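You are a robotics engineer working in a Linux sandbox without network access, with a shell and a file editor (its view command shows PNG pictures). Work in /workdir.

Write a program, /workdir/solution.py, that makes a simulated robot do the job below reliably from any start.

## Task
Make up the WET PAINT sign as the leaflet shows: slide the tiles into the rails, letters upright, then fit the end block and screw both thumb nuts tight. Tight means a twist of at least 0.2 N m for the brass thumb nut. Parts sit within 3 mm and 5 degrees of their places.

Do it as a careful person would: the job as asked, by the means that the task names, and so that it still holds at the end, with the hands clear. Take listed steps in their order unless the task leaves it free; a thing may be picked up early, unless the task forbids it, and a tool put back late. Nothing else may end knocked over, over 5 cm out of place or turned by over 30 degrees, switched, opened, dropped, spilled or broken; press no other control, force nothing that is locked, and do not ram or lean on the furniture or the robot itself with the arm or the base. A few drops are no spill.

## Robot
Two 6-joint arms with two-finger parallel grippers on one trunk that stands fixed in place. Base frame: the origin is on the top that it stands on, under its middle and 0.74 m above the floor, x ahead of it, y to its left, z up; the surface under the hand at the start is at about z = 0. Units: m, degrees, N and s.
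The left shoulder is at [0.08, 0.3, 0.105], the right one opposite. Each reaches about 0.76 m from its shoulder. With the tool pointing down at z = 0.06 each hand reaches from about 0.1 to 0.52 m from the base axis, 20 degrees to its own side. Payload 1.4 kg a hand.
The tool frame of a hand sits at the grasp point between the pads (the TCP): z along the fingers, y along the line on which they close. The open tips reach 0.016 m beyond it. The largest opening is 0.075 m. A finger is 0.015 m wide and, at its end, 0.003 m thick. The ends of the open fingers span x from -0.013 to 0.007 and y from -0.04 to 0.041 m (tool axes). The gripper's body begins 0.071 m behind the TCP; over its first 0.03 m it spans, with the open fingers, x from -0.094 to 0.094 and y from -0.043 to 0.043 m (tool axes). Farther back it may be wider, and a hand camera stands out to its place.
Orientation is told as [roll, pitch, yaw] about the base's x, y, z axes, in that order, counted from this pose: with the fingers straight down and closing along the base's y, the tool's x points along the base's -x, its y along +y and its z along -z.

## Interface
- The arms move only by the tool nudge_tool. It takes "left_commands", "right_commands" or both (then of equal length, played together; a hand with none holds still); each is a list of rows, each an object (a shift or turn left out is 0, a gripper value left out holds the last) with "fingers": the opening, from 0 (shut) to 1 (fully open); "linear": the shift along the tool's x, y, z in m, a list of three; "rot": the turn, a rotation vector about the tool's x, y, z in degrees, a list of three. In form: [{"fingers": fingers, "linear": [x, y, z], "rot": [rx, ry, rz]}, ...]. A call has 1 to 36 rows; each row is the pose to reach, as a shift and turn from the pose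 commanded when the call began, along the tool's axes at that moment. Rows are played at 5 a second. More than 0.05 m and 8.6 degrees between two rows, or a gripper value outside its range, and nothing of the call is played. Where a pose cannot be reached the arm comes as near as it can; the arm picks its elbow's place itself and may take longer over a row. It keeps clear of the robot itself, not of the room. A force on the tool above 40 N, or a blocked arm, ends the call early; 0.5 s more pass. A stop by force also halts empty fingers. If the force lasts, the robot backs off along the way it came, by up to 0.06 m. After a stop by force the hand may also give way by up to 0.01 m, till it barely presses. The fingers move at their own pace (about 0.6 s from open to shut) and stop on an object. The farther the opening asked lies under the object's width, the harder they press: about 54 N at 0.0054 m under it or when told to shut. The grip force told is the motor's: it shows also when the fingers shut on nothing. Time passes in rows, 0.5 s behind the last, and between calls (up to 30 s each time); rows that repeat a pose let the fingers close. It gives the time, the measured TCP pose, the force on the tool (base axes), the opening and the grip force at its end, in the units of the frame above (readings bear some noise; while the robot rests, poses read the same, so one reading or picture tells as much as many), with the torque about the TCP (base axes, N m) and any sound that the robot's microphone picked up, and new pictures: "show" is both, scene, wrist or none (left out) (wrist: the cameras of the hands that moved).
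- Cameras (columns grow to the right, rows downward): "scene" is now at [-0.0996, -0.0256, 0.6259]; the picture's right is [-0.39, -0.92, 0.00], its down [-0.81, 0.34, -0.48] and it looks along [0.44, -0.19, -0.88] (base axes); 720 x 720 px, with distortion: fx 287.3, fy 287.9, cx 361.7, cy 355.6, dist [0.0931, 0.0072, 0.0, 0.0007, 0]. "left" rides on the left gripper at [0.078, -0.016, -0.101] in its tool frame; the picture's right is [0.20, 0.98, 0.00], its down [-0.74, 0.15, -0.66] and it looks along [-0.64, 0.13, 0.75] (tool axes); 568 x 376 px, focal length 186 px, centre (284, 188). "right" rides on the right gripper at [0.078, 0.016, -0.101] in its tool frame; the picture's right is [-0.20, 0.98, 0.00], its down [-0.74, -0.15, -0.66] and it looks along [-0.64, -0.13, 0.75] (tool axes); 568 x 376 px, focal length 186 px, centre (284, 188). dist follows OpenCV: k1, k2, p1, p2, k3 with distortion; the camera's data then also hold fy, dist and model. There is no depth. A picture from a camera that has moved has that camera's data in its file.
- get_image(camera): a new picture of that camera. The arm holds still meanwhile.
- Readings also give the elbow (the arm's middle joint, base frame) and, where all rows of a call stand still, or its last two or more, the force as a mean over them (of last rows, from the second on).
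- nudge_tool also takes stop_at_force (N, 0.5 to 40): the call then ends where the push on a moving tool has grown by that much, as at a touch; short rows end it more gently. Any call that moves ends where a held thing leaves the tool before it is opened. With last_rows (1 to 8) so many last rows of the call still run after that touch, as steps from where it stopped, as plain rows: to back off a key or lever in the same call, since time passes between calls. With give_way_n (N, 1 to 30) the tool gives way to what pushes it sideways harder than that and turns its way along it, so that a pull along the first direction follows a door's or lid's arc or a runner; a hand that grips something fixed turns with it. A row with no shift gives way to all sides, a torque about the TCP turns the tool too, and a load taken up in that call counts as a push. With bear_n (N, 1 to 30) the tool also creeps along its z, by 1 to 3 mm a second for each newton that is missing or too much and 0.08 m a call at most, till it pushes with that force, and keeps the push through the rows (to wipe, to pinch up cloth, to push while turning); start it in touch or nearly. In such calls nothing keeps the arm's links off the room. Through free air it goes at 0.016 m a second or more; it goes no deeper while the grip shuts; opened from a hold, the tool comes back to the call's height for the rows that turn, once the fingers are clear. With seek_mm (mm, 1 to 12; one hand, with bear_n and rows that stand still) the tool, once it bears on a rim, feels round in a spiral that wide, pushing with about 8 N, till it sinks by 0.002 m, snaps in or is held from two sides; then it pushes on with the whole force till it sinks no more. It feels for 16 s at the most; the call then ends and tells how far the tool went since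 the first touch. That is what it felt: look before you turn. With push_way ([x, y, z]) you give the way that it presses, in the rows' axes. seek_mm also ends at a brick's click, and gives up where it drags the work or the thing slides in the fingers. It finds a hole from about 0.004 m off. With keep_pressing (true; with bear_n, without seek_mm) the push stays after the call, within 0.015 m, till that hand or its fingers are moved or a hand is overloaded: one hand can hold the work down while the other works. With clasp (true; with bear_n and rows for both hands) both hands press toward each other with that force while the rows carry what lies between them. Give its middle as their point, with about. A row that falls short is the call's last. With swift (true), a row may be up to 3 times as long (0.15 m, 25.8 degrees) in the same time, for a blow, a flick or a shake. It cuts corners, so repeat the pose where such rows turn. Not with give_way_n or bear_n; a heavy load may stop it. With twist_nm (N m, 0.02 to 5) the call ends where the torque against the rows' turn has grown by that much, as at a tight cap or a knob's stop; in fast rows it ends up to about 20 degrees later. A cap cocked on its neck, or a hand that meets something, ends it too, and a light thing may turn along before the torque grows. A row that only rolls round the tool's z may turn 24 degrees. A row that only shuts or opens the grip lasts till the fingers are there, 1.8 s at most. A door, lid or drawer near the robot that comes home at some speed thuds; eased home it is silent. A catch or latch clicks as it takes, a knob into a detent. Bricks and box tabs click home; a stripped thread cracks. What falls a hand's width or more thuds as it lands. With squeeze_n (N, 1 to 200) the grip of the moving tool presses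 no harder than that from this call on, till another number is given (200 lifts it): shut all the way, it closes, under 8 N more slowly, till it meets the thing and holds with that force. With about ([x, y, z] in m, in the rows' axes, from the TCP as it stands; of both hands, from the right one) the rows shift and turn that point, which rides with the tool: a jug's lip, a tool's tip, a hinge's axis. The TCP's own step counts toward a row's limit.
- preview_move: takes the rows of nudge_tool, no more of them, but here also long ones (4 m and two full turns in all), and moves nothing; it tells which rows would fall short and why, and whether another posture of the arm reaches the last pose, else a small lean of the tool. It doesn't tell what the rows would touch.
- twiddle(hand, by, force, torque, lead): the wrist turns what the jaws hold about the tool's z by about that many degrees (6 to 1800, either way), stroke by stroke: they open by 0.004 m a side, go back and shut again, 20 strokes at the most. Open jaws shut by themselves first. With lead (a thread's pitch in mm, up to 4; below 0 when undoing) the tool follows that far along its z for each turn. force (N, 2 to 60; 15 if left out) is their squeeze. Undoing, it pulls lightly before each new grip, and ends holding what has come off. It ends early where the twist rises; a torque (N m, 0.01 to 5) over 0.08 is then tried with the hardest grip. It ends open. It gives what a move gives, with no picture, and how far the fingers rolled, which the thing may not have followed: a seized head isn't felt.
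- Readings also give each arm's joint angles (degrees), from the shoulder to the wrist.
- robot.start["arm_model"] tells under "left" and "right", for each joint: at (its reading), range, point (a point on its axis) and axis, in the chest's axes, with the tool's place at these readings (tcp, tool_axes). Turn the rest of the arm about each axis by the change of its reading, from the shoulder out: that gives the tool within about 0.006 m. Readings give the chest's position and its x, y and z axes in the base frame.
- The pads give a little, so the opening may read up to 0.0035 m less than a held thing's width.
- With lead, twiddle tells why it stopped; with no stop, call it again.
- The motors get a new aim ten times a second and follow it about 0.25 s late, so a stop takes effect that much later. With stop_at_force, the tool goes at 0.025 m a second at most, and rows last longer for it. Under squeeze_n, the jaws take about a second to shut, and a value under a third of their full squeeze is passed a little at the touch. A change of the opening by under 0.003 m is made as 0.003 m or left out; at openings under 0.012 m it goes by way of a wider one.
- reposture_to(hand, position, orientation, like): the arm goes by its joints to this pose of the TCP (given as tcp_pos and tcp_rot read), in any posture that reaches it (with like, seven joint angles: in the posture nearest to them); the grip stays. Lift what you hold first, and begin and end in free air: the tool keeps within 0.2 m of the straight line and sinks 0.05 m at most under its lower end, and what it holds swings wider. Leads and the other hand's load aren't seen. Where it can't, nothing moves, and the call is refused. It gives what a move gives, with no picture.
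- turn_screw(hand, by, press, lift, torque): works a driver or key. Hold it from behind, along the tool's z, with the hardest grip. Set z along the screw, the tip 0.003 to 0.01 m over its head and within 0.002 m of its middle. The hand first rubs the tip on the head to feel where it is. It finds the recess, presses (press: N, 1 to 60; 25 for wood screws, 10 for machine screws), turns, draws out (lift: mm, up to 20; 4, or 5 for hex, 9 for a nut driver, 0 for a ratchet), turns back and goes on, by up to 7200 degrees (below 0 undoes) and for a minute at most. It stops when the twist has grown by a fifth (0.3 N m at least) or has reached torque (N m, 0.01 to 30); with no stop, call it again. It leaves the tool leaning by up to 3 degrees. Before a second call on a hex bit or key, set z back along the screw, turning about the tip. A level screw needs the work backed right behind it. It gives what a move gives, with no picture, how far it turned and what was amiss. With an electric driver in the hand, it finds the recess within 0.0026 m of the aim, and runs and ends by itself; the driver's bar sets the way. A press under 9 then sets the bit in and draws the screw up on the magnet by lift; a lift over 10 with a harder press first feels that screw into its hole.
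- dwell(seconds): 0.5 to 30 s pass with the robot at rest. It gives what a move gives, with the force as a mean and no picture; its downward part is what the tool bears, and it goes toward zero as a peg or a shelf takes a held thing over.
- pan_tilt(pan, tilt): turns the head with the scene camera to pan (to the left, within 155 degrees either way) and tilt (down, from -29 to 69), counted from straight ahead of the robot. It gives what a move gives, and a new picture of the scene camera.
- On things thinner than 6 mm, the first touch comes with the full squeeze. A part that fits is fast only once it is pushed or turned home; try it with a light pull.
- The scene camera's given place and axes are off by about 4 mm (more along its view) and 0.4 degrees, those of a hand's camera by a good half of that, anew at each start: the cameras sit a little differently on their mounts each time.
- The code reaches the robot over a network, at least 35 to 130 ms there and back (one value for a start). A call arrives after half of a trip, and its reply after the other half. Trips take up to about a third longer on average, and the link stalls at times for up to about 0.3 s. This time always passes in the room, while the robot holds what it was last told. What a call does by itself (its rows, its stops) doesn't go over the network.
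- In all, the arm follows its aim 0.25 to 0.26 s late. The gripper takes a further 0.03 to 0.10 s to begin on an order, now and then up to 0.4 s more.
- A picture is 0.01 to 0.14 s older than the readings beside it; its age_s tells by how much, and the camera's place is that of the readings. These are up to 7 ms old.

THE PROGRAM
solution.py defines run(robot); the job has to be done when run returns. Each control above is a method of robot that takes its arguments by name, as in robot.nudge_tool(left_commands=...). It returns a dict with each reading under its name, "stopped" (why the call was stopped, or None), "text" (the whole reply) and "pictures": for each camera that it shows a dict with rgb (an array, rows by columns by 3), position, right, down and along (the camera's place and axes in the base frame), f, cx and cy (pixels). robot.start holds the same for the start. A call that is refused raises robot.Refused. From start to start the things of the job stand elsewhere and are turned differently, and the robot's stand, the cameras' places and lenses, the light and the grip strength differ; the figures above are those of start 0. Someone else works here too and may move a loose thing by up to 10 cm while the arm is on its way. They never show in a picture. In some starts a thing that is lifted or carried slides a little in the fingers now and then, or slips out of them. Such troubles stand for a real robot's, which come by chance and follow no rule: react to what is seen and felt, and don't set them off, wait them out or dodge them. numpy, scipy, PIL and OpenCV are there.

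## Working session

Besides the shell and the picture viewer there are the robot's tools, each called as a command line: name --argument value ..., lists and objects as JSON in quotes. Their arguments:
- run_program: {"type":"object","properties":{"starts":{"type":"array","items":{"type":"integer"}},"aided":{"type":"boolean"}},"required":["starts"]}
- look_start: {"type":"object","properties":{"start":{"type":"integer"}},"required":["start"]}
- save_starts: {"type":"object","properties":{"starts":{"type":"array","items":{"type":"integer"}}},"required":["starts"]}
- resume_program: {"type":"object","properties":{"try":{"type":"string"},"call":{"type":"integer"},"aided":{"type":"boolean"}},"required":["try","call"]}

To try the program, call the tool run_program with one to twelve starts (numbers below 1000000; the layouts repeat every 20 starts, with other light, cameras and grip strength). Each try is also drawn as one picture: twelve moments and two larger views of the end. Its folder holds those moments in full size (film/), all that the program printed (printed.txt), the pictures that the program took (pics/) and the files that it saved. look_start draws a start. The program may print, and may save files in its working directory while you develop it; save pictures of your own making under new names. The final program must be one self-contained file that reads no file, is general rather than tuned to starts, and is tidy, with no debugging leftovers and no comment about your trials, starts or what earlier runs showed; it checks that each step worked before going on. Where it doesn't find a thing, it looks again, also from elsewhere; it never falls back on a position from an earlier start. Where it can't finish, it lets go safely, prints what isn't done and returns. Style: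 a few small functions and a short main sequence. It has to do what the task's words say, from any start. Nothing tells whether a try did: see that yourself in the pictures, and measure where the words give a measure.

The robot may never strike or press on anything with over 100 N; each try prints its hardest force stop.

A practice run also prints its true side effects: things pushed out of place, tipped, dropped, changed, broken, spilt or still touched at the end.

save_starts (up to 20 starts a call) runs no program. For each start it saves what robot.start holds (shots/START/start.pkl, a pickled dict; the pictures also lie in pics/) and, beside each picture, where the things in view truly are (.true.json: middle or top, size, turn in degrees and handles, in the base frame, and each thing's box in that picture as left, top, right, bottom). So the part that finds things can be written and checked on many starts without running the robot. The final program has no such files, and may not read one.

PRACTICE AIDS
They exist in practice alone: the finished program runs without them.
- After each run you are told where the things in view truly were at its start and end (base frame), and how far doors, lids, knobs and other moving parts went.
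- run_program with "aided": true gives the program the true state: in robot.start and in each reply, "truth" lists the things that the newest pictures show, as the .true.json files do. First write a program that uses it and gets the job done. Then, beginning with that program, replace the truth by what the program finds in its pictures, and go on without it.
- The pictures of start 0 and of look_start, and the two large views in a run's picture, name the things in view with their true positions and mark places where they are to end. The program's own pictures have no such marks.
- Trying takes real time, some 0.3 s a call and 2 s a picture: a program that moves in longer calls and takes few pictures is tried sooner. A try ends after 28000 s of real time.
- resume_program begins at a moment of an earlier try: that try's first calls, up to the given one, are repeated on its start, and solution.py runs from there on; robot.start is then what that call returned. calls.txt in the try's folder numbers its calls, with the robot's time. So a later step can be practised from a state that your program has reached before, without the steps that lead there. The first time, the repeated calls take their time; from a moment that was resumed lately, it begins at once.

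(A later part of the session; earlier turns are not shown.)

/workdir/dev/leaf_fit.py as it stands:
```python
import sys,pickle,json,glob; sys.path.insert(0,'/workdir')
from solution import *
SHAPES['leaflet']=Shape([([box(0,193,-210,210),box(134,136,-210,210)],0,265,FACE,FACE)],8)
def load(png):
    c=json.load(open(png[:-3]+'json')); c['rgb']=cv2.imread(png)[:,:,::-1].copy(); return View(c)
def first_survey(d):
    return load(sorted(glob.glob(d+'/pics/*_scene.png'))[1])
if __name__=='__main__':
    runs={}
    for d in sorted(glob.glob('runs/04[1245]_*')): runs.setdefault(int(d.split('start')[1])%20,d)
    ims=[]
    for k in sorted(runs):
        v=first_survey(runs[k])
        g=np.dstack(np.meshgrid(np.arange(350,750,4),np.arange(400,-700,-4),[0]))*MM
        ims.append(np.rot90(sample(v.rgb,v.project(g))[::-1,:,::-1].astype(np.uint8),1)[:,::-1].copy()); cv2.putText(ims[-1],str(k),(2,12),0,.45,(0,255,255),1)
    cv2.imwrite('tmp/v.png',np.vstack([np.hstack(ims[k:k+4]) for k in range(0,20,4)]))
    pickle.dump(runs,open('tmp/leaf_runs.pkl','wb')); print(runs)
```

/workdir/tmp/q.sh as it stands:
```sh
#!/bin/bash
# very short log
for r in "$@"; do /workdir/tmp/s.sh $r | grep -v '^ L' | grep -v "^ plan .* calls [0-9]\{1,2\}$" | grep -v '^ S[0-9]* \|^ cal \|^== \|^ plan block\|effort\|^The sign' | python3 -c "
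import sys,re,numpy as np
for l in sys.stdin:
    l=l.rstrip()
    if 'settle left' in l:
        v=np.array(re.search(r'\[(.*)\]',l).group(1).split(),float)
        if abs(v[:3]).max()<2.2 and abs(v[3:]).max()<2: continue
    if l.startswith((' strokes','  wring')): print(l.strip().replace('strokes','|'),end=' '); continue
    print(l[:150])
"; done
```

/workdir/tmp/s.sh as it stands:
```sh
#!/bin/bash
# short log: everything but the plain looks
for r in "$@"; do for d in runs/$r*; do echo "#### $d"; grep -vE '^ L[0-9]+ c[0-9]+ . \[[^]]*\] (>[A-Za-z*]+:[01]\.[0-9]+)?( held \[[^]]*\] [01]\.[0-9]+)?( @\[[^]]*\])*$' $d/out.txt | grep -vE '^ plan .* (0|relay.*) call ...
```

run_program --starts '[600,603,604,607,608,609,611,616,617,618]'

```text
start 600: the program ran to its end; ended at 1809 s after 1055 calls; force stops 0; side effects: none; picture: runs/060_start600/film.png
truly, at the start (base frame, m): railed sign board middle [0.305, -0.224, 0.019], turned 41.0 degrees; diamond tile middle [0.434, 0.081, 0.011], turned -88.0 degrees; letter w tile middle [0.465, -0.526, 0.011], turned -97.0 degrees; letter e tile middle [0.345, 0.169, 0.011], turned -88.0 degrees; letter t tile middle [0.262, 0.076, 0.011], turned -88.0 degrees; diamond tile middle [0.371, -0.59, 0.011], turned -97.0 degrees; letter p tile middle [0.259, 0.166, 0.011], turned -88.0 degrees; letter a tile middle [0.457, -0.6, 0.011], turned -97.0 degrees; letter i tile middle [0.431, 0.171, 0.011], turned -88.0 degrees; letter n tile middle [0.348, 0.079, 0.011], turned -88.0 degrees; letter t tile middle [0.38, -0.516, 0.011], turned -97.0 degrees; end block middle [0.392, -0.67, 0.01], turned -97.0 degrees; brass thumb nut middle [0.106, -0.461, 0.007], turned -152.0 degrees; brass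 thumb nut middle [0.257, -0.564, 0.011], turned -47.0 degrees; tile tray middle [0.346, 0.124, 0.007], turned -88.0 degrees; end block tray middle [0.371, -0.593, 0.007], turned -97.0 degrees
truly, at the end (base frame, m): railed sign board middle [0.306, -0.223, 0.019], turned 40.0 degrees; diamond tile middle [0.215, -0.254, 0.021], turned 40.0 degrees; letter w tile middle [0.248, -0.225, 0.021], turned 41.0 degrees; letter e tile middle [0.282, -0.197, 0.021], turned 41.0 degrees; letter t tile middle [0.315, -0.168, 0.021], turned 41.0 degrees; diamond tile middle [0.349, -0.139, 0.021], turned 41.0 degrees; letter p tile middle [0.262, -0.308, 0.021], turned 41.0 degrees; letter a tile middle [0.295, -0.28, 0.021], turned 41.0 degrees; letter i tile middle [0.329, -0.251, 0.021], turned 41.0 degrees; letter n tile middle [0.362, -0.222, 0.021], turned 41.0 degrees; letter t tile middle [0.396, -0.194, 0.021], turned 41.0 degrees; end block middle [0.41, -0.134, 0.02], turned 41.0 degrees; brass thumb nut middle [0.458, -0.191, 0.033], turned 113.0 degrees; brass thumb nut middle [0.362, -0.078, 0.033], turned -67.0 degrees; end block tray middle [0.371, -0.593, 0.007], turned -97.0 degrees; orange t-shirt middle [0.297, -0.84, 0.035], its own corners (two of the hem, then the upper outer ends) [[0.216, -0.835, 0.002], [0.292, -0.817, 0.001], [0.313, -0.938, 0.001], [0.236, -0.767, 0.003]], the middle of its top edge [0.389, -0.893, 0.002], 17% lying open

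start 603: the program ran to its end; ended at 1605 s after 1031 calls; force stops 0; side effects: none; picture: runs/060_start603/film.png
truly, at the start (base frame, m): railed sign board middle [0.3, 0.074, 0.019], turned -148.0 degrees; diamond tile middle [0.424, 0.416, 0.011], turned -88.0 degrees; letter w tile middle [0.46, -0.195, 0.011], turned -81.0 degrees; letter e tile middle [0.335, 0.503, 0.011], turned -88.0 degrees; letter t tile middle [0.252, 0.411, 0.011], turned -88.0 degrees; diamond tile middle [0.387, -0.282, 0.011], turned -81.0 degrees; letter p tile middle [0.249, 0.501, 0.011], turned -88.0 degrees; letter a tile middle [0.472, -0.269, 0.011], turned -81.0 degrees; letter i tile middle [0.421, 0.506, 0.011], turned -88.0 degrees; letter n tile middle [0.338, 0.413, 0.011], turned -88.0 degrees; letter t tile middle [0.375, -0.208, 0.011], turned -81.0 degrees; end block middle [0.428, -0.354, 0.01], turned -81.0 degrees; brass thumb nut middle [0.253, -0.116, 0.007], turned 81.0 degrees; brass thumb nut middle [0.069, -0.171, 0.007], turned -136.0 degrees; end block tray middle [0.387, -0.285, 0.007], turned -81.0 degrees; tile tray middle [0.336, 0.458, 0.007], turned -88.0 degrees
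truly, at the end (base frame, m): railed sign board middle [0.3, 0.075, 0.019], turned -149.0 degrees; diamond tile middle [0.244, -0.001, 0.021], turned -148.0 degrees; letter w tile middle [0.356, 0.068, 0.021], turned -148.0 degrees; letter e tile middle [0.319, 0.045, 0.021], turned -148.0 degrees; letter t tile middle [0.206, 0.06, 0.021], turned -148.0 degrees; diamond tile middle [0.394, 0.091, 0.021], turned -148.0 degrees; letter p tile middle [0.356, 0.152, 0.021], turned -148.0 degrees; letter a tile middle [0.319, 0.129, 0.021], turned -148.0 degrees; letter i tile middle [0.281, 0.106, 0.021], turned -148.0 degrees; letter n tile middle [0.244, 0.083, 0.021], turned -148.0 degrees; letter t tile middle [0.281, 0.022, 0.021], turned -148.0 degrees; end block middle [0.182, 0.004, 0.02], turned 31.0 degrees; brass thumb nut middle [0.222, -0.059, 0.033], turned 77.0 degrees; brass thumb nut middle [0.145, 0.067, 0.033], turned -132.0 degrees; orange t-shirt middle [0.297, -0.54, 0.035], its own corners (two of the hem, then the upper outer ends) [[0.216, -0.535, 0.002], [0.292, -0.517, 0.001], [0.313, -0.638, 0.001], [0.236, -0.467, 0.003]], the middle of its top edge [0.389, -0.593, 0.002], 17% lying open; tile tray middle [0.336, 0.458, 0.007], turned -88.0 degrees

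start 604: the program ran to its end; ended at 1973 s after 1034 calls; force stops 0; side effects: none; picture: runs/060_start604/film.png
truly, at the start (base frame, m): railed sign board middle [0.393, -0.105, 0.019], turned 87.0 degrees; diamond tile middle [0.418, 0.169, 0.011], turned -85.0 degrees; letter w tile middle [0.438, -0.38, 0.011], turned -89.0 degrees; letter e tile middle [0.325, 0.252, 0.011], turned -85.0 degrees; letter t tile middle [0.247, 0.155, 0.011], turned -85.0 degrees; diamond tile middle [0.354, -0.457, 0.011], turned -89.0 degrees; letter p tile middle [0.239, 0.244, 0.011], turned -85.0 degrees; letter a tile middle [0.44, -0.455, 0.011], turned -89.0 degrees; letter i tile middle [0.411, 0.259, 0.011], turned -85.0 degrees; letter n tile middle [0.333, 0.162, 0.011], turned -85.0 degrees; letter t tile middle [0.352, -0.382, 0.011], turned -89.0 degrees; end block middle [0.386, -0.533, 0.01], turned -89.0 degrees; brass thumb nut middle [0.247, -0.275, 0.007], turned -129.0 degrees; tile tray middle [0.329, 0.207, 0.007], turned -85.0 degrees; end block tray middle [0.354, -0.46, 0.007], turned -89.0 degrees; wet paint sign leaflet middle [0.623, -0.082, 0.133], turned -90.0 degrees
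truly, at the end (base frame, m): railed sign board middle [0.394, -0.106, 0.019], turned 86.0 degrees; diamond tile middle [0.352, -0.192, 0.021], turned 86.0 degrees; letter w tile middle [0.355, -0.148, 0.021], turned 86.0 degrees; letter e tile middle [0.358, -0.104, 0.021], turned 86.0 degrees; letter t tile middle [0.36, -0.06, 0.021], turned 86.0 degrees; diamond tile middle [0.363, -0.016, 0.021], turned 86.0 degrees; letter p tile middle [0.424, -0.197, 0.021], turned 86.0 degrees; letter a tile middle [0.427, -0.153, 0.021], turned 86.0 degrees; letter i tile middle [0.43, -0.109, 0.021], turned 86.0 degrees; letter n tile middle [0.433, -0.065, 0.021], turned 86.0 degrees; letter t tile middle [0.435, -0.021, 0.021], turned 86.0 degrees; end block middle [0.402, 0.031, 0.02], turned -94.0 degrees; brass thumb nut middle [0.329, 0.035, 0.033], turned -141.0 degrees; brass thumb nut middle [0.476, 0.026, 0.033], turned -84.0 degrees; orange t-shirt middle [0.297, -0.74, 0.035], its own corners (two of the hem, then the upper outer ends) [[0.216, -0.735, 0.002], [0.292, -0.717, 0.001], [0.313, -0.838, 0.001], [0.236, -0.667, 0.003]], the middle of its top edge [0.389, -0.793, 0.002], 17% lying open; end block tray middle [0.354, -0.46, 0.007], turned -89.0 degrees

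start 607: the program ran to its end; ended at 1658 s after 923 calls; force stops 0; side effects: none; picture: runs/060_start607/film.png
truly, at the start (base frame, m): railed sign board middle [0.253, -0.006, 0.019], turned -161.0 degrees; diamond tile middle [0.35, 0.264, 0.011], turned -94.0 degrees; letter w tile middle [0.378, -0.375, 0.011], turned -95.0 degrees; letter e tile middle [0.27, 0.359, 0.011], turned -94.0 degrees; letter t tile middle [0.179, 0.275, 0.011], turned -94.0 degrees; diamond tile middle [0.286, -0.442, 0.011], turned -95.0 degrees; letter p tile middle [0.184, 0.365, 0.011], turned -94.0 degrees; letter a tile middle [0.371, -0.449, 0.011], turned -95.0 degrees; letter i tile middle [0.356, 0.354, 0.011], turned -94.0 degrees; letter n tile middle [0.264, 0.27, 0.011], turned -94.0 degrees; letter t tile middle [0.293, -0.367, 0.011], turned -95.0 degrees; end block middle [0.309, -0.521, 0.01], turned -95.0 degrees; brass thumb nut middle [0.206, -0.232, 0.007], turned -95.0 degrees; tile tray middle [0.267, 0.314, 0.007], turned -94.0 degrees; wet paint sign leaflet middle [0.554, -0.183, 0.133], turned -91.0 degrees; end block tray middle [0.286, -0.445, 0.007], turned -95.0 degrees
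truly, at the end (base frame, m): railed sign board middle [0.254, -0.005, 0.019], turned -162.0 degrees; diamond tile middle [0.349, -0.012, 0.021], turned -162.0 degrees; letter w tile middle [0.307, -0.025, 0.021], turned -162.0 degrees; letter e tile middle [0.266, -0.039, 0.021], turned -162.0 degrees; letter t tile middle [0.224, -0.053, 0.021], turned -162.0 degrees; diamond tile middle [0.182, -0.067, 0.021], turned -162.0 degrees; letter p tile middle [0.326, 0.057, 0.021], turned -162.0 degrees; letter a tile middle [0.285, 0.043, 0.021], turned -162.0 degrees; letter i tile middle [0.243, 0.029, 0.021], turned -162.0 degrees; letter n tile middle [0.201, 0.015, 0.021], turned -162.0 degrees; letter t tile middle [0.159, 0.001, 0.021], turned -162.0 degrees; end block middle [0.123, -0.048, 0.02], turned 18.0 degrees; brass thumb nut middle [0.101, 0.022, 0.033], turned -72.0 degrees; brass thumb nut middle [0.147, -0.118, 0.033], turned -106.0 degrees; orange t-shirt middle [0.247, -0.69, 0.035], its own corners (two of the hem, then the upper outer ends) [[0.166, -0.685, 0.002], [0.242, -0.667, 0.001], [0.263, -0.788, 0.001], [0.186, -0.617, 0.003]], the middle of its top edge [0.339, -0.743, 0.002], 17% lying open; end block tray middle [0.286, -0.445, 0.007], turned -95.0 degrees

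start 608: the program ran to its end; ended at 1637 s after 838 calls; force stops 0; side effects: none; picture: runs/060_start608/film.png
truly, at the start (base frame, m): railed sign board middle [0.262, -0.098, 0.019], turned 174.0 degrees; diamond tile middle [0.426, 0.102, 0.011], turned -93.0 degrees; letter w tile middle [0.401, -0.38, 0.011], turned -86.0 degrees; letter e tile middle [0.344, 0.196, 0.011], turned -93.0 degrees; letter t tile middle [0.254, 0.11, 0.011], turned -93.0 degrees; diamond tile middle [0.32, -0.461, 0.011], turned -86.0 degrees; letter p tile middle [0.258, 0.2, 0.011], turned -93.0 degrees; letter a tile middle [0.406, -0.455, 0.011], turned -86.0 degrees; letter i tile middle [0.43, 0.192, 0.011], turned -93.0 degrees; letter n tile middle [0.34, 0.106, 0.011], turned -93.0 degrees; letter t tile middle [0.315, -0.386, 0.011], turned -86.0 degrees; end block middle [0.355, -0.536, 0.01], turned -86.0 degrees; brass thumb nut middle [0.211, -0.399, 0.011], turned 118.0 degrees; brass thumb nut middle [0.23, -0.47, 0.011], turned 94.0 degrees; end block tray middle [0.32, -0.464, 0.007], turned -86.0 degrees; tile tray middle [0.342, 0.151, 0.007], turned -93.0 degrees
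truly, at the end (base frame, m): railed sign board middle [0.261, -0.096, 0.019], turned 174.0 degrees; diamond tile middle [0.345, -0.142, 0.021], turned 174.0 degrees; letter w tile middle [0.302, -0.137, 0.021], turned 174.0 degrees; letter e tile middle [0.258, -0.132, 0.021], turned 174.0 degrees; letter t tile middle [0.214, -0.127, 0.021], turned 174.0 degrees; diamond tile middle [0.17, -0.123, 0.021], turned 174.0 degrees; letter p tile middle [0.353, -0.07, 0.021], turned 174.0 degrees; letter a tile middle [0.31, -0.065, 0.021], turned 174.0 degrees; letter i tile middle [0.266, -0.061, 0.021], turned 174.0 degrees; letter n tile middle [0.222, -0.056, 0.021], turned 174.0 degrees; letter t tile middle [0.178, -0.051, 0.021], turned 174.0 degrees; end block middle [0.125, -0.081, 0.02], turned -6.0 degrees; brass thumb nut middle [0.117, -0.155, 0.033], turned 39.0 degrees; brass thumb nut middle [0.133, -0.008, 0.033], turned -95.0 degrees; end block tray middle [0.32, -0.464, 0.007], turned -86.0 degrees; orange t-shirt middle [0.297, -0.74, 0.035], its own corners (two of the hem, then the upper outer ends) [[0.216, -0.735, 0.002], [0.292, -0.717, 0.001], [0.313, -0.838, 0.001], [0.236, -0.667, 0.003]], the middle of its top edge [0.389, -0.793, 0.002], 17% lying open

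start 609: the program ran to its end; ended at 2015 s after 1051 calls; force stops 0; side effects: none; picture: runs/060_start609/film.png
truly, at the start (base frame, m): railed sign board middle [0.279, 0.121, 0.019], turned -5.0 degrees; diamond tile middle [0.437, 0.405, 0.011], turned -81.0 degrees; letter w tile middle [0.465, -0.187, 0.011], turned -85.0 degrees; letter e tile middle [0.338, 0.481, 0.011], turned -81.0 degrees; letter t tile middle [0.267, 0.379, 0.011], turned -81.0 degrees; diamond tile middle [0.386, -0.269, 0.011], turned -85.0 degrees; letter p tile middle [0.253, 0.467, 0.011], turned -81.0 degrees; letter a tile middle [0.471, -0.262, 0.011], turned -85.0 degrees; letter i tile middle [0.423, 0.494, 0.011], turned -81.0 degrees; letter n tile middle [0.352, 0.392, 0.011], turned -81.0 degrees; letter t tile middle [0.38, -0.194, 0.011], turned -85.0 degrees; end block middle [0.421, -0.343, 0.01], turned -85.0 degrees; brass thumb nut middle [0.267, -0.191, 0.011], turned -125.0 degrees; brass thumb nut middle [0.12, -0.132, 0.007], turned -35.0 degrees; end block tray middle [0.386, -0.272, 0.007], turned -85.0 degrees; tile tray middle [0.345, 0.436, 0.007], turned -81.0 degrees
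truly, at the end (base frame, m): railed sign board middle [0.28, 0.121, 0.019], turned -5.0 degrees; diamond tile middle [0.195, 0.164, 0.021], turned -5.0 degrees; letter w tile middle [0.238, 0.16, 0.021], turned -5.0 degrees; letter e tile middle [0.282, 0.157, 0.021], turned -5.0 degrees; letter t tile middle [0.364, 0.077, 0.021], turned -5.0 degrees; diamond tile middle [0.37, 0.149, 0.021], turned -5.0 degrees; letter p tile middle [0.188, 0.092, 0.021], turned -5.0 degrees; letter a tile middle [0.232, 0.089, 0.021], turned -5.0 degrees; letter i tile middle [0.276, 0.085, 0.021], turned -5.0 degrees; letter n tile middle [0.32, 0.081, 0.021], turned -5.0 degrees; letter t tile middle [0.326, 0.153, 0.021], turned -5.0 degrees; end block middle [0.416, 0.11, 0.02], turned -5.0 degrees; brass thumb nut middle [0.423, 0.183, 0.033], turned 16.0 degrees; brass thumb nut middle [0.41, 0.035, 0.033], turned 146.0 degrees; orange t-shirt middle [0.297, -0.54, 0.035], its own corners (two of the hem, then the upper outer ends) [[0.216, -0.535, 0.002], [0.292, -0.517, 0.001], [0.313, -0.638, 0.001], [0.236, -0.467, 0.003]], the middle of its top edge [0.389, -0.593, 0.002], 17% lying open; tile tray middle [0.345, 0.436, 0.007], turned -81.0 degrees

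start 611: the program ran to its end; ended at 1760 s after 923 calls; force stops 1, the hardest at 40 N; side effects: none; picture: runs/060_start611/film.png
truly, at the start (base frame, m): railed sign board middle [0.304, -0.133, 0.019], turned -105.0 degrees; diamond tile middle [0.443, 0.147, 0.011], turned -94.0 degrees; letter w tile middle [0.414, -0.374, 0.011], turned -84.0 degrees; letter e tile middle [0.363, 0.243, 0.011], turned -94.0 degrees; letter t tile middle [0.272, 0.159, 0.011], turned -94.0 degrees; diamond tile middle [0.337, -0.459, 0.011], turned -84.0 degrees; letter p tile middle [0.278, 0.249, 0.011], turned -94.0 degrees; letter a tile middle [0.422, -0.449, 0.011], turned -84.0 degrees; letter i tile middle [0.449, 0.237, 0.011], turned -94.0 degrees; letter n tile middle [0.358, 0.153, 0.011], turned -94.0 degrees; letter t tile middle [0.329, -0.384, 0.011], turned -84.0 degrees; end block middle [0.376, -0.532, 0.01], turned -84.0 degrees; brass thumb nut middle [0.234, -0.379, 0.011], turned 81.0 degrees; tile tray middle [0.361, 0.198, 0.007], turned -94.0 degrees; end block tray middle [0.337, -0.462, 0.007], turned -84.0 degrees; wet paint sign leaflet middle [0.631, -0.107, 0.133], turned -90.0 degrees
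truly, at the end (base frame, m): railed sign board middle [0.308, -0.139, 0.019], turned -103.0 degrees; diamond tile middle [0.323, -0.232, 0.021], turned -103.0 degrees; letter w tile middle [0.353, -0.103, 0.021], turned -103.0 degrees; letter e tile middle [0.343, -0.146, 0.021], turned -103.0 degrees; letter t tile middle [0.253, -0.216, 0.021], turned -103.0 degrees; diamond tile middle [0.363, -0.06, 0.021], turned -103.0 degrees; letter p tile middle [0.293, -0.044, 0.021], turned -103.0 degrees; letter a tile middle [0.283, -0.087, 0.021], turned -103.0 degrees; letter i tile middle [0.273, -0.13, 0.021], turned -103.0 degrees; letter n tile middle [0.263, -0.173, 0.021], turned -103.0 degrees; letter t tile middle [0.333, -0.189, 0.021], turned -103.0 degrees; end block middle [0.276, -0.272, 0.02], turned -103.0 degrees; brass thumb nut middle [0.349, -0.288, 0.033], turned 126.0 degrees; brass thumb nut middle [0.204, -0.255, 0.033], turned -60.0 degrees; orange t-shirt middle [0.297, -0.74, 0.035], its own corners (two of the hem, then the upper outer ends) [[0.216, -0.735, 0.002], [0.292, -0.717, 0.001], [0.313, -0.838, 0.001], [0.236, -0.667, 0.003]], the middle of its top edge [0.389, -0.793, 0.002], 17% lying open; end block tray middle [0.337, -0.462, 0.007], turned -83.0 degrees

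start 616: the program ran to its end; ended at 1994 s after 1011 calls; force stops 0; side effects: none; picture: runs/060_start616/film.png
truly, at the start (base frame, m): railed sign board middle [0.254, 0.107, 0.019], turned 6.0 degrees; diamond tile middle [0.395, 0.39, 0.011], turned -98.0 degrees; letter w tile middle [0.408, -0.219, 0.011], turned -91.0 degrees; letter e tile middle [0.322, 0.491, 0.011], turned -98.0 degrees; diamond tile middle [0.321, -0.293, 0.011], turned -91.0 degrees; letter p tile middle [0.236, 0.502, 0.011], turned -98.0 degrees; letter a tile middle [0.407, -0.294, 0.011], turned -91.0 degrees; letter i tile middle [0.407, 0.479, 0.011], turned -98.0 degrees; letter n tile middle [0.31, 0.402, 0.011], turned -98.0 degrees; letter t tile middle [0.322, -0.218, 0.011], turned -91.0 degrees; end block middle [0.35, -0.37, 0.01], turned -91.0 degrees; brass thumb nut middle [0.256, -0.228, 0.011], turned 74.0 degrees; brass thumb nut middle [0.096, -0.106, 0.007], turned -44.0 degrees; end block tray middle [0.321, -0.296, 0.007], turned -91.0 degrees; tile tray middle [0.316, 0.446, 0.007], turned -98.0 degrees; orange t-shirt middle [0.297, -0.54, 0.035], its own corners (two of the hem, then the upper outer ends) [[0.216, -0.535, 0.002], [0.292, -0.517, 0.001], [0.313, -0.638, 0.001], [0.236, -0.467, 0.003]], the middle of its top edge [0.389, -0.593, 0.002], 17% lying open
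truly, at the end (base frame, m): railed sign board middle [0.254, 0.107, 0.019], turned 6.0 degrees; diamond tile middle [0.162, 0.133, 0.021], turned 6.0 degrees; letter w tile middle [0.206, 0.138, 0.021], turned 6.0 degrees; letter e tile middle [0.25, 0.143, 0.021], turned 6.0 degrees; letter t tile middle [0.294, 0.147, 0.021], turned 6.0 degrees; diamond tile middle [0.337, 0.152, 0.021], turned 6.0 degrees; letter p tile middle [0.17, 0.062, 0.021], turned 6.0 degrees; letter a tile middle [0.214, 0.067, 0.021], turned 6.0 degrees; letter i tile middle [0.257, 0.071, 0.021], turned 6.0 degrees; letter n tile middle [0.301, 0.076, 0.021], turned 6.0 degrees; letter t tile middle [0.345, 0.08, 0.021], turned 6.0 degrees; end block middle [0.39, 0.121, 0.02], turned 6.0 degrees; brass thumb nut middle [0.398, 0.048, 0.033], turned -9.0 degrees; brass thumb nut middle [0.382, 0.195, 0.033], turned 40.0 degrees; orange t-shirt middle [0.297, -0.54, 0.035], its own corners (two of the hem, then the upper outer ends) [[0.216, -0.535, 0.002], [0.292, -0.517, 0.001], [0.313, -0.638, 0.001], [0.236, -0.467, 0.003]], the middle of its top edge [0.389, -0.593, 0.002], 17% lying open; tile tray middle [0.316, 0.446, 0.007], turned -98.0 degrees

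start 617: the program ran to its end; ended at 1640 s after 821 calls; force stops 0; side effects: none; picture: runs/060_start617/film.png
truly, at the start (base frame, m): railed sign board middle [0.274, -0.051, 0.019], turned 178.0 degrees; diamond tile middle [0.42, 0.307, 0.011], turned -85.0 degrees; letter w tile middle [0.45, -0.296, 0.011], turned -86.0 degrees; letter e tile middle [0.326, 0.389, 0.011], turned -85.0 degrees; letter t tile middle [0.249, 0.291, 0.011], turned -85.0 degrees; diamond tile middle [0.369, -0.377, 0.011], turned -86.0 degrees; letter p tile middle [0.24, 0.381, 0.011], turned -85.0 degrees; letter a tile middle [0.455, -0.371, 0.011], turned -86.0 degrees; letter i tile middle [0.412, 0.397, 0.011], turned -85.0 degrees; letter n tile middle [0.335, 0.299, 0.011], turned -85.0 degrees; letter t tile middle [0.364, -0.302, 0.011], turned -86.0 degrees; end block middle [0.404, -0.452, 0.01], turned -86.0 degrees; brass thumb nut middle [0.147, -0.241, 0.007], turned -101.0 degrees; brass thumb nut middle [0.217, -0.225, 0.007], turned 91.0 degrees; tile tray middle [0.33, 0.344, 0.007], turned -85.0 degrees; end block tray middle [0.369, -0.38, 0.007], turned -86.0 degrees
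truly, at the end (base frame, m): railed sign board middle [0.274, -0.051, 0.019], turned 178.0 degrees; diamond tile middle [0.186, -0.084, 0.021], turned 178.0 degrees; letter w tile middle [0.318, -0.089, 0.021], turned 178.0 degrees; letter e tile middle [0.274, -0.087, 0.021], turned 178.0 degrees; letter t tile middle [0.188, -0.013, 0.021], turned 178.0 degrees; diamond tile middle [0.362, -0.089, 0.021], turned 178.0 degrees; letter p tile middle [0.364, -0.018, 0.021], turned 178.0 degrees; letter a tile middle [0.32, -0.017, 0.021], turned 178.0 degrees; letter i tile middle [0.276, -0.015, 0.021], turned 178.0 degrees; letter n tile middle [0.232, -0.014, 0.021], turned 178.0 degrees; letter t tile middle [0.23, -0.086, 0.021], turned 178.0 degrees; end block middle [0.137, -0.046, 0.02], turned -2.0 degrees; brass thumb nut middle [0.14, 0.027, 0.033], turned -103.0 degrees; brass thumb nut middle [0.136, -0.121, 0.033], turned 89.0 degrees; orange t-shirt middle [0.297, -0.64, 0.035], its own corners (two of the hem, then the upper outer ends) [[0.216, -0.635, 0.002], [0.292, -0.617, 0.001], [0.313, -0.738, 0.001], [0.236, -0.567, 0.003]], the middle of its top edge [0.389, -0.693, 0.002], 17% lying open; tile tray middle [0.33, 0.344, 0.007], turned -85.0 degrees

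start 618: the program ran to its end; ended at 1561 s after 831 calls; force stops 0; side effects: none; picture: runs/060_start618/film.png
truly, at the start (base frame, m): railed sign board middle [0.304, -0.09, 0.019], turned -177.0 degrees; diamond tile middle [0.431, 0.143, 0.011], turned -101.0 degrees; letter w tile middle [0.396, -0.355, 0.011], turned -86.0 degrees; letter e tile middle [0.363, 0.248, 0.011], turned -101.0 degrees; letter t tile middle [0.262, 0.175, 0.011], turned -101.0 degrees; diamond tile middle [0.316, -0.436, 0.011], turned -86.0 degrees; letter p tile middle [0.279, 0.264, 0.011], turned -101.0 degrees; letter a tile middle [0.402, -0.429, 0.011], turned -86.0 degrees; letter i tile middle [0.448, 0.231, 0.011], turned -101.0 degrees; letter n tile middle [0.346, 0.159, 0.011], turned -101.0 degrees; letter t tile middle [0.31, -0.361, 0.011], turned -86.0 degrees; end block middle [0.352, -0.51, 0.01], turned -86.0 degrees; brass thumb nut middle [0.198, -0.237, 0.007], turned -118.0 degrees; tile tray middle [0.355, 0.203, 0.007], turned -101.0 degrees; end block tray middle [0.316, -0.439, 0.007], turned -86.0 degrees; wet paint sign leaflet middle [0.629, -0.146, 0.133], turned -91.0 degrees
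truly, at the end (base frame, m): railed sign board middle [0.302, -0.089, 0.019], turned -178.0 degrees; diamond tile middle [0.393, -0.121, 0.021], turned -178.0 degrees; letter w tile middle [0.349, -0.124, 0.021], turned -178.0 degrees; letter e tile middle [0.305, -0.125, 0.021], turned -178.0 degrees; letter t tile middle [0.261, -0.127, 0.021], turned -178.0 degrees; diamond tile middle [0.217, -0.129, 0.021], turned -178.0 degrees; letter p tile middle [0.39, -0.049, 0.021], turned -178.0 degrees; letter a tile middle [0.346, -0.052, 0.021], turned -178.0 degrees; letter i tile middle [0.302, -0.054, 0.021], turned -178.0 degrees; letter n tile middle [0.258, -0.055, 0.021], turned -178.0 degrees; letter t tile middle [0.214, -0.057, 0.021], turned -178.0 degrees; end block middle [0.165, -0.095, 0.02], turned 2.0 degrees; brass thumb nut middle [0.169, -0.169, 0.033], turned -149.0 degrees; brass thumb nut middle [0.163, -0.021, 0.033], turned -145.0 degrees; orange t-shirt middle [0.297, -0.74, 0.035], its own corners (two of the hem, then the upper outer ends) [[0.216, -0.735, 0.002], [0.292, -0.717, 0.001], [0.313, -0.838, 0.001], [0.236, -0.667, 0.003]], the middle of its top edge [0.389, -0.793, 0.002], 17% lying open; end block tray middle [0.316, -0.439, 0.007], turned -86.0 degrees
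```

```bash
cd /workdir; tmp/q.sh 060 | cut -c1-220; python3 dev/t_leaf.py 060; python3 dev/leaf3.py 060 | cut -c1-160
```

```text
#### runs/060_start600
   settle left [-0.8 -0.9 -4.2 -0.3  0.3 -0. ] 5
   settle left [ 0.1  0.4 -4.4 -0.1  0.1  0.1] 5
   settle left [-0.7 -0.6 -3.9 -0.2  0.3 -0.1] 5
   settle left [-0.5  0.  -4.2 -0.2  0.3  0.1] 5
   settle left [-0.2 -0.1  2.6  0.1 -0.3  0.1] 5
   settle left [ 0.5  1.1 -3.4 -0.1 -0.1  0.1] 2
   settle left [ 0.5  0.5 -3.1  0.1 -0.3 -0. ] 4
the end block: the right hand does not get to its place
   settle left [-0.1  0.4 -3.9  0.1  0.1  0. ] 5
   settle left [-0.5  0.1 -4.3 -0.1  0.1 -0.1] 5
| right lean 0 [  90. -108.] wring 0.42/0.07 wring 0.47/0.07    settle left [-0.4  0.2 -3.8 -0.2  0.1  0. ] 5
   settle left [ 2.2 -0.2  0.2  0.  -0.5 -0. ] 12
| right lean 0 [  75. -123.] wring 0.44/0.09 wring 0.46/0.09 END t=1809 calls 1055 real 1438
#### runs/060_start603
| right lean 0 [300. 102.] wring 0.45/0.09 wring 0.51/0.09  plan nut [  72. -173.    0.] right turn -120 lean 8 op 75 relay [ 280. -120.] -150 calls 263
   !! call 844 ["right hand out of reach, : row 36 (row 36: the robot's body; short by 0.01 m and 0.0 degrees)"]
| right lean 8 [315. 117.] wring 0.47/0.09 wring 0.45/0.09 END t=1605 calls 1031 real 1275
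#### runs/060_start604
   settle left [-0.5 -2.2 -1.1 -0.7  0.2  0.1] 2
   settle left [-0.3 -2.2 -2.1 -0.3  0.2 -0.2] 2
   settle left [ 0.2  0.8 -3.4  0.1 -0.1  0. ] 5
| left lean 0 [330. 132.] wring 0.40/0.07 wring 0.46/0.07 | left lean 24 [300. 180.] wring 0.43/0.07 wring 0.61/0.07 END t=1973 calls 1034 real 1434
#### runs/060_start607
   settle left [ 4.3  2.   0.   0.5 -0.8 -0.2] 2
   settle left [-0.3  0.  -3.  -0.2  0.1  0.1] 2
   settle left [-0.2  0.2 -3.   0.2  0.   0.1] 4
| right lean 8 [315. 117.] wring 0.50/0.11 wring 0.46/0.11 | right lean 0 [285. 125.] wring 0.41/0.07 wring 0.43/0.07 END t=1658 calls 923 real 1337
#### runs/060_start608
tile 5 of PAINT: the T has been moved
| left lean 8 [210.  12.]    settle left [ 0.3  0.4 -3.6  0.3  0.2 -0. ] 4
   settle left [ 0.5  0.7 -3.4  0.2 -0.  -0. ] 4
wring 0.41/0.06 wring 0.43/0.06 | right lean 8 [   0. -198.] wring 0.44/0.09 wring 0.46/0.09 END t=1637 calls 838 real 1349
#### runs/060_start609
   settle left [-0.3 -0.2 -2.7  0.   0.   0.1] 5
   settle left [ 0.5 -0.1  2.2  0.1 -0.4 -0. ] 5
| left lean 0 [  75. -123.] wring 0.42/0.06 wring 0.46/0.06    !! call 828 ['stopped in row 6 (left hand): the held thing left the tool; the commanded pose is now the measured one']
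a thumb nut: a part slipped out of the left hand
a thumb nut: the nut had fallen over
| left lean 0 [  75. -123.] wring 0.34/0.09 wring 0.50/0.09 END t=2015 calls 1051 real 1497
#### runs/060_start611
| right lean 0 [210.  12.] wring 0.44/0.08 wring 0.52/0.08    settle left [-2.2 -0.5 -3.6 -0.1  0.4 -0.1] 5
   !! call 700 ["right hand out of reach, : row 8 (row 8: the robot's body; short by 0.0 m and 3.0 degrees)"]
   !! call 702 ["right hand out of reach, : row 1 (row 1: the robot's body; short by 0.001 m and 5.0 degrees)"]
   settle left [-1.2 -0.4 -3.6 -0.1  0.5 -0.1] 5
   !! call 717 ["right hand out of reach, : row 6 (row 6: the robot's body; short by 0.0 m and 3.0 degrees)"]
   !! call 719 ["right hand out of reach, : row 1 (row 1: the robot's body; short by 0.0 m and 5.0 degrees)"]
   settle left [-7.  -1.9  1.9  0.2 -0.2  0.1] 12
   settle left [-2.7 -0.4 -3.4 -0.3  0.4  0.2] 5
   !! call 749 ["right hand out of reach, : row 6 (row 6: the robot's body; short by 0.0 m and 3.0 degrees)"]
   !! call 751 ["right hand out of reach, : row 1 (row 1: the robot's body; short by 0.001 m and 5.0 degrees)"]
   settle left [-0.9 -0.5  8.4 -0.1  0.2  0.1] 12
   settle left [-1.3 -1.   8.5 -0.1  0.1 -0. ] 12
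   !! call 786 ["right hand out of reach, : row 6 (row 6: the robot's body; short by 0.0 m and 6.0 degrees)"]
   !! call 788 ['stopped in row 1 (right hand): the force on the tool passed its limit at 40 N (the readings are from after the stop); the commanded p
   !! odd 788 ['stops so far: 1, the hardest at 40 N']
a thumb nut: stopped in row 1 (right hand): the force on the tool passed its limit at 40 N (the readings are from after the stop); the commanded pose 
   !! odd 789 ['stops so far: 1, the hardest at 40 N']
   !! odd 791 ['stops so far: 1, the hardest at 40 N']
   !! odd 793 ['stops so far: 1, the hardest at 40 N']
   !! odd 794 ['stops so far: 1, the hardest at 40 N']
   !! odd 797 ['stops so far: 1, the hardest at 40 N']
| right lean 8 [210.  12.]    !! odd 805 ['stops so far: 1, the hardest at 40 N']
   !! odd 806 ['stops so far: 1, the hardest at 40 N']
   !! odd 808 ['stops so far: 1, the hardest at 40 N']
   !! odd 809 ['stops so far: 1, the hardest at 40 N']
   !! odd 810 ['stops so far: 1, the hardest at 40 N']
   !! odd 811 ['stops so far: 1, the hardest at 40 N']
   !! odd 812 ['stops so far: 1, the hardest at 40 N']
   !! odd 813 ['stops so far: 1, the hardest at 40 N']
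   !! odd 814 ['stops so far: 1, the hardest at 40 N']
   !! odd 816 ['stops so far: 1, the hardest at 40 N']
   !! odd 817 ['stops so far: 1, the hardest at 40 N']
   !! odd 818 ['stops so far: 1, the hardest at 40 N']
   !! odd 819 ['stops so far: 1, the hardest at 40 N']
   !! odd 820 ['stops so far: 1, the hardest at 40 N']
   !! odd 821 ['stops so far: 1, the hardest at 40 N']
   !! odd 822 ['stops so far: 1, the hardest at 40 N']
   !! odd 824 ['stops so far: 1, the hardest at 40 N']
   !! odd 825 ['stops so far: 1, the hardest at 40 N']
   !! odd 826 ['stops so far: 1, the hardest at 40 N']
   !! odd 827 ['stops so far: 1, the hardest at 40 N']
   !! odd 828 ['stops so far: 1, the hardest at 40 N']
   !! odd 829 ['stops so far: 1, the hardest at 40 N']
   !! odd 830 ['stops so far: 1, the hardest at 40 N']
   !! odd 832 ['stops so far: 1, the hardest at 40 N']
   !! odd 833 ['stops so far: 1, the hardest at 40 N']
   !! odd 834 ['stops so far: 1, the hardest at 40 N']
   !! odd 835 ['stops so far: 1, the hardest at 40 N']
   !! odd 836 ['stops so far: 1, the hardest at 40 N']
   !! odd 837 ['stops so far: 1, the hardest at 40 N']
   !! odd 839 ['stops so far: 1, the hardest at 40 N']
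   !! odd 840 ['stops so far: 1, the hardest at 40 N']
   !! odd 841 ['stops so far: 1, the hardest at 40 N']
   !! odd 842 ['stops so far: 1, the hardest at 40 N']
   !! odd 843 ['stops so far: 1, the hardest at 40 N']
   !! odd 844 ['stops so far: 1, the hardest at 40 N']
   !! odd 845 ['stops so far: 1, the hardest at 40 N']
   !! odd 847 ['stops so far: 1, the hardest at 40 N']
   !! odd 848 ['stops so far: 1, the hardest at 40 N']
   !! odd 849 ['stops so far: 1, the hardest at 40 N']
   !! odd 850 ['stops so far: 1, the hardest at 40 N']
   !! odd 851 ['stops so far: 1, the hardest at 40 N']
   !! odd 852 ['stops so far: 1, the hardest at 40 N']
   !! odd 853 ['stops so far: 1, the hardest at 40 N']
   !! odd 855 ['stops so far: 1, the hardest at 40 N']
   !! odd 856 ['stops so far: 1, the hardest at 40 N']
   !! odd 857 ['stops so far: 1, the hardest at 40 N']
   !! odd 858 ['stops so far: 1, the hardest at 40 N']
   !! odd 859 ['stops so far: 1, the hardest at 40 N']
   !! odd 860 ['stops so far: 1, the hardest at 40 N']
   !! odd 861 ['stops so far: 1, the hardest at 40 N']
   !! odd 863 ['stops so far: 1, the hardest at 40 N']
   !! odd 864 ['stops so far: 1, the hardest at 40 N']
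   !! odd 865 ['stops so far: 1, the hardest at 40 N']
   !! odd 866 ['stops so far: 1, the hardest at 40 N']
   !! odd 867 ['stops so far: 1, the hardest at 40 N']
   !! odd 868 ['stops so far: 1, the hardest at 40 N']
   !! odd 869 ['stops so far: 1, the hardest at 40 N']
   !! odd 871 ['stops so far: 1, the hardest at 40 N']
   !! odd 872 ['stops so far: 1, the hardest at 40 N']
   !! odd 873 ['stops so far: 1, the hardest at 40 N']
   !! odd 874 ['stops so far: 1, the hardest at 40 N']
   !! odd 875 ['stops so far: 1, the hardest at 40 N']
   !! odd 876 ['stops so far: 1, the hardest at 40 N']
   !! odd 877 ['stops so far: 1, the hardest at 40 N']
   !! odd 879 ['stops so far: 1, the hardest at 40 N']
   !! odd 880 ['stops so far: 1, the hardest at 40 N']
   !! odd 881 ['stops so far: 1, the hardest at 40 N']
   !! odd 882 ['stops so far: 1, the hardest at 40 N']
   !! odd 883 ['stops so far: 1, the hardest at 40 N']
   !! odd 884 ['stops so far: 1, the hardest at 40 N']
   !! odd 885 ['stops so far: 1, the hardest at 40 N']
   !! odd 887 ['stops so far: 1, the hardest at 40 N']
   !! odd 888 ['stops so far: 1, the hardest at 40 N']
   !! odd 889 ['stops so far: 1, the hardest at 40 N']
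   !! odd 890 ['stops so far: 1, the hardest at 40 N']
   !! odd 891 ['stops so far: 1, the hardest at 40 N']
   !! odd 892 ['stops so far: 1, the hardest at 40 N']
   !! odd 893 ['stops so far: 1, the hardest at 40 N']
   !! odd 894 ['stops so far: 1, the hardest at 40 N']
   !! odd 895 ['stops so far: 1, the hardest at 40 N']
   !! odd 896 ['stops so far: 1, the hardest at 40 N']
   !! odd 897 ['stops so far: 1, the hardest at 40 N']
   !! odd 898 ['stops so far: 1, the hardest at 40 N']
   !! odd 899 ['stops so far: 1, the hardest at 40 N']
wring 0.33/0.08    !! odd 900 ['stops so far: 1, the hardest at 40 N']
   !! odd 901 ['stops so far: 1, the hardest at 40 N']
   !! odd 902 ['stops so far: 1, the hardest at 40 N']
   !! odd 904 ['stops so far: 1, the hardest at 40 N']
   !! odd 905 ['stops so far: 1, the hardest at 40 N']
   !! odd 906 ['stops so far: 1, the hardest at 40 N']
   !! odd 907 ['stops so far: 1, the hardest at 40 N']
   !! odd 908 ['stops so far: 1, the hardest at 40 N']
   !! odd 909 ['stops so far: 1, the hardest at 40 N']
   !! odd 910 ['stops so far: 1, the hardest at 40 N']
wring 0.43/0.08    !! odd 911 ['stops so far: 1, the hardest at 40 N']
   !! odd 913 ['stops so far: 1, the hardest at 40 N']
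   !! odd 916 ['stops so far: 1, the hardest at 40 N']
   !! odd 918 ['stops so far: 1, the hardest at 40 N']
   !! odd 920 ['stops so far: 1, the hardest at 40 N']
   !! odd 921 ['stops so far: 1, the hardest at 40 N']
   !! odd 922 ['stops so far: 1, the hardest at 40 N']
END t=1760 calls 923 real 1462
#### runs/060_start616
   settle left [ 0.   0.2  2.2 -0.  -0.2  0.1] 4
   !! call 678 ['stopped in row 5 (left hand): the held thing left the tool; the commanded pose is now the measured one']
a thumb nut: a part slipped out of the left hand
| left lean 0 [  60. -138.] wring 0.46/0.07 wring 0.39/0.07 | left lean 0 [  60. -138.] wring 0.42/0.07 wring 0.44/0.07 END t=1994 calls 1011 real 1430
#### runs/060_start617
   settle left [-2.4 -0.7  0.3  0.1  0.2 -0.1] 4
   !! call 307 ['stopped in row 6 (right hand): the held thing left the tool; the commanded pose is now the measured one']
tile 2 of PAINT: a part slipped out of the right hand
| right lean 8 [345. 147.] wring 0.44/0.08 wring 0.45/0.08 | left lean 8 [210.  12.] wring 0.32/0.07 wring 0.43/0.07 END t=1640 calls 821 real 1316
#### runs/060_start618
   settle left [-0.1  0.  -3.5 -0.1  0.   0.1] 2
   settle left [-0.2  0.1 -3.5  0.2  0.   0.1] 4
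the end block: the right hand does not get to its place
| right lean 0 [315. 117.] wring 0.53/0.09 wring 0.46/0.09 | right lean 8 [345. 147.] wring 0.44/0.07 wring 0.51/0.07 END t=1561 calls 831 real 1284
060 600*:1.00(0,0) 603:1.00(0,0) 604:1.00(0,0) 607:1.00(0,0) 608*:1.00(0,0) 609*:1.00(0,0) 611*:1.00(0,0) 616*:1.00(0,0) 617*:1.00(0,0) 618*:1.00(0,0)
0 060_start600 n<15: 0 (25, 984, 'r', 'body', '21/36', [460, -189, 47]) (25, 1008, 'r', 'body', '21/36', [459, -189, 45])
3 060_start603 n<15: 0 (50, 71, 'r', 'body', '1/1', [464, -198, 21]) (51, 70, 'r', 'body', '1/1', [463, -198, 20])
4 060_start604 n<15: 1 (-30, 1021, 'l', 'body', '1/24', [486, 25, 49]) (17, 1009, 'l', 'fing', '2/24', [482, 19, 49])
7 060_start607 n<15: 0 (18, 75, 'r', 'body', '1/1', [378, -374, 24]) (19, 74, 'r', 'body', '1/1', [378, -374, 24])
8 060_start608 n<15: 0 (43, 39, 'l', 'body', '2/2', [426, 101, 25]) (43, 40, 'l', 'body', '1/1', [425, 102, 24])
9 060_start609 n<15: 0 (38, 69, 'r', 'body', '1/1', [465, -185, 36]) (38, 70, 'r', 'body', '1/2', [466, -185, 32])
11 060_start611 n<15: 0 (38, 174, 'l', 'body', '1/1', [443, 145, 23]) (39, 173, 'l', 'body', '1/1', [442, 146, 23])
16 060_start616 n<15: 0 (53, 93, 'r', 'body', '2/2', [409, -219, 26]) (53, 94, 'r', 'body', '1/1', [408, -219, 24])
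17 060_start617 n<15: 0 (45, 87, 'r', 'body', '1/1', [450, -299, 23]) (45, 88, 'r', 'body', '1/1', [450, -298, 23])
18 060_start618 n<15: 0 (73, 41, 'l', 'body', '1/1', [427, 143, 21]) (73, 42, 'l', 'body', '1/1', [427, 141, 22])
```

```bash
cd /workdir && ls && wc -l src/*.py && cat mk.sh && cat tmp/q.sh tmp/s.sh
```

```text
__pycache__
build.sh
dev
mk.sh
pics
runs
shots
solution.py
src
src_v1
src_v2
src_v3
src_v4
src_v5
src_v6
src_v7
src_v8
src_wip1
src_wip2
start0
tmp
    89 src/a_geometry.py
   182 src/b_parts.py
   153 src/c_vision.py
   230 src/d_find.py
   404 src/e_arm.py
   100 src/f_plan.py
   483 src/g_steps.py
    18 src/x_data.py
   100 src/x_exp.py
     9 src/x_fric.py
     8 src/x_nut.py
    24 src/x_prev.py
     7 src/y_quiet.py
   112 src/z_debug.py
    18 src/z_drop.py
    41 src/z_exp.py
     9 src/z_lies.py
     1 src/z_mode.py
    24 src/z_res.py
    18 src/z_short.py
    17 src/z_t.py
    27 src/z_tip.py
  2074 total
#!/bin/bash
cd /workdir; ./build.sh a_geometry.py b_parts.py c_vision.py d_find.py e_arm.py f_plan.py g_steps.py "$@"; python3 -m py_compile solution.py && wc -l solution.py
#!/bin/bash
# very short log
for r in "$@"; do /workdir/tmp/s.sh $r | grep -v '^ L' | grep -v "^ plan .* calls [0-9]\{1,2\}$" | grep -v '^ S[0-9]* \|^ cal \|^== \|^ plan block\|effort\|^The sign' | python3 -c "
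import sys,re,numpy as np
for l in sys.stdin:
    l=l.rstrip()
    if 'settle left' in l:
        v=np.array(re.search(r'\[(.*)\]',l).group(1).split(),float)
        if abs(v[:3]).max()<2.2 and abs(v[3:]).max()<2: continue
    if l.startswith((' strokes','  wring')): print(l.strip().replace('strokes','|'),end=' '); continue
    print(l[:150])
"; done
#!/bin/bash
# short log: everything but the plain looks
for r in "$@"; do for d in runs/$r*; do echo "#### $d"; grep -vE '^ L[0-9]+ c[0-9]+ . \[[^]]*\] (>[A-Za-z*]+:[01]\.[0-9]+)?( held \[[^]]*\] [01]\.[0-9]+)?( @\[[^]]*\])*$' $d/out.txt | grep -vE '^ plan .* (0|relay.*) calls [0-9]$|^== tile|stroke twist' | cut -c1-200; done; done
```

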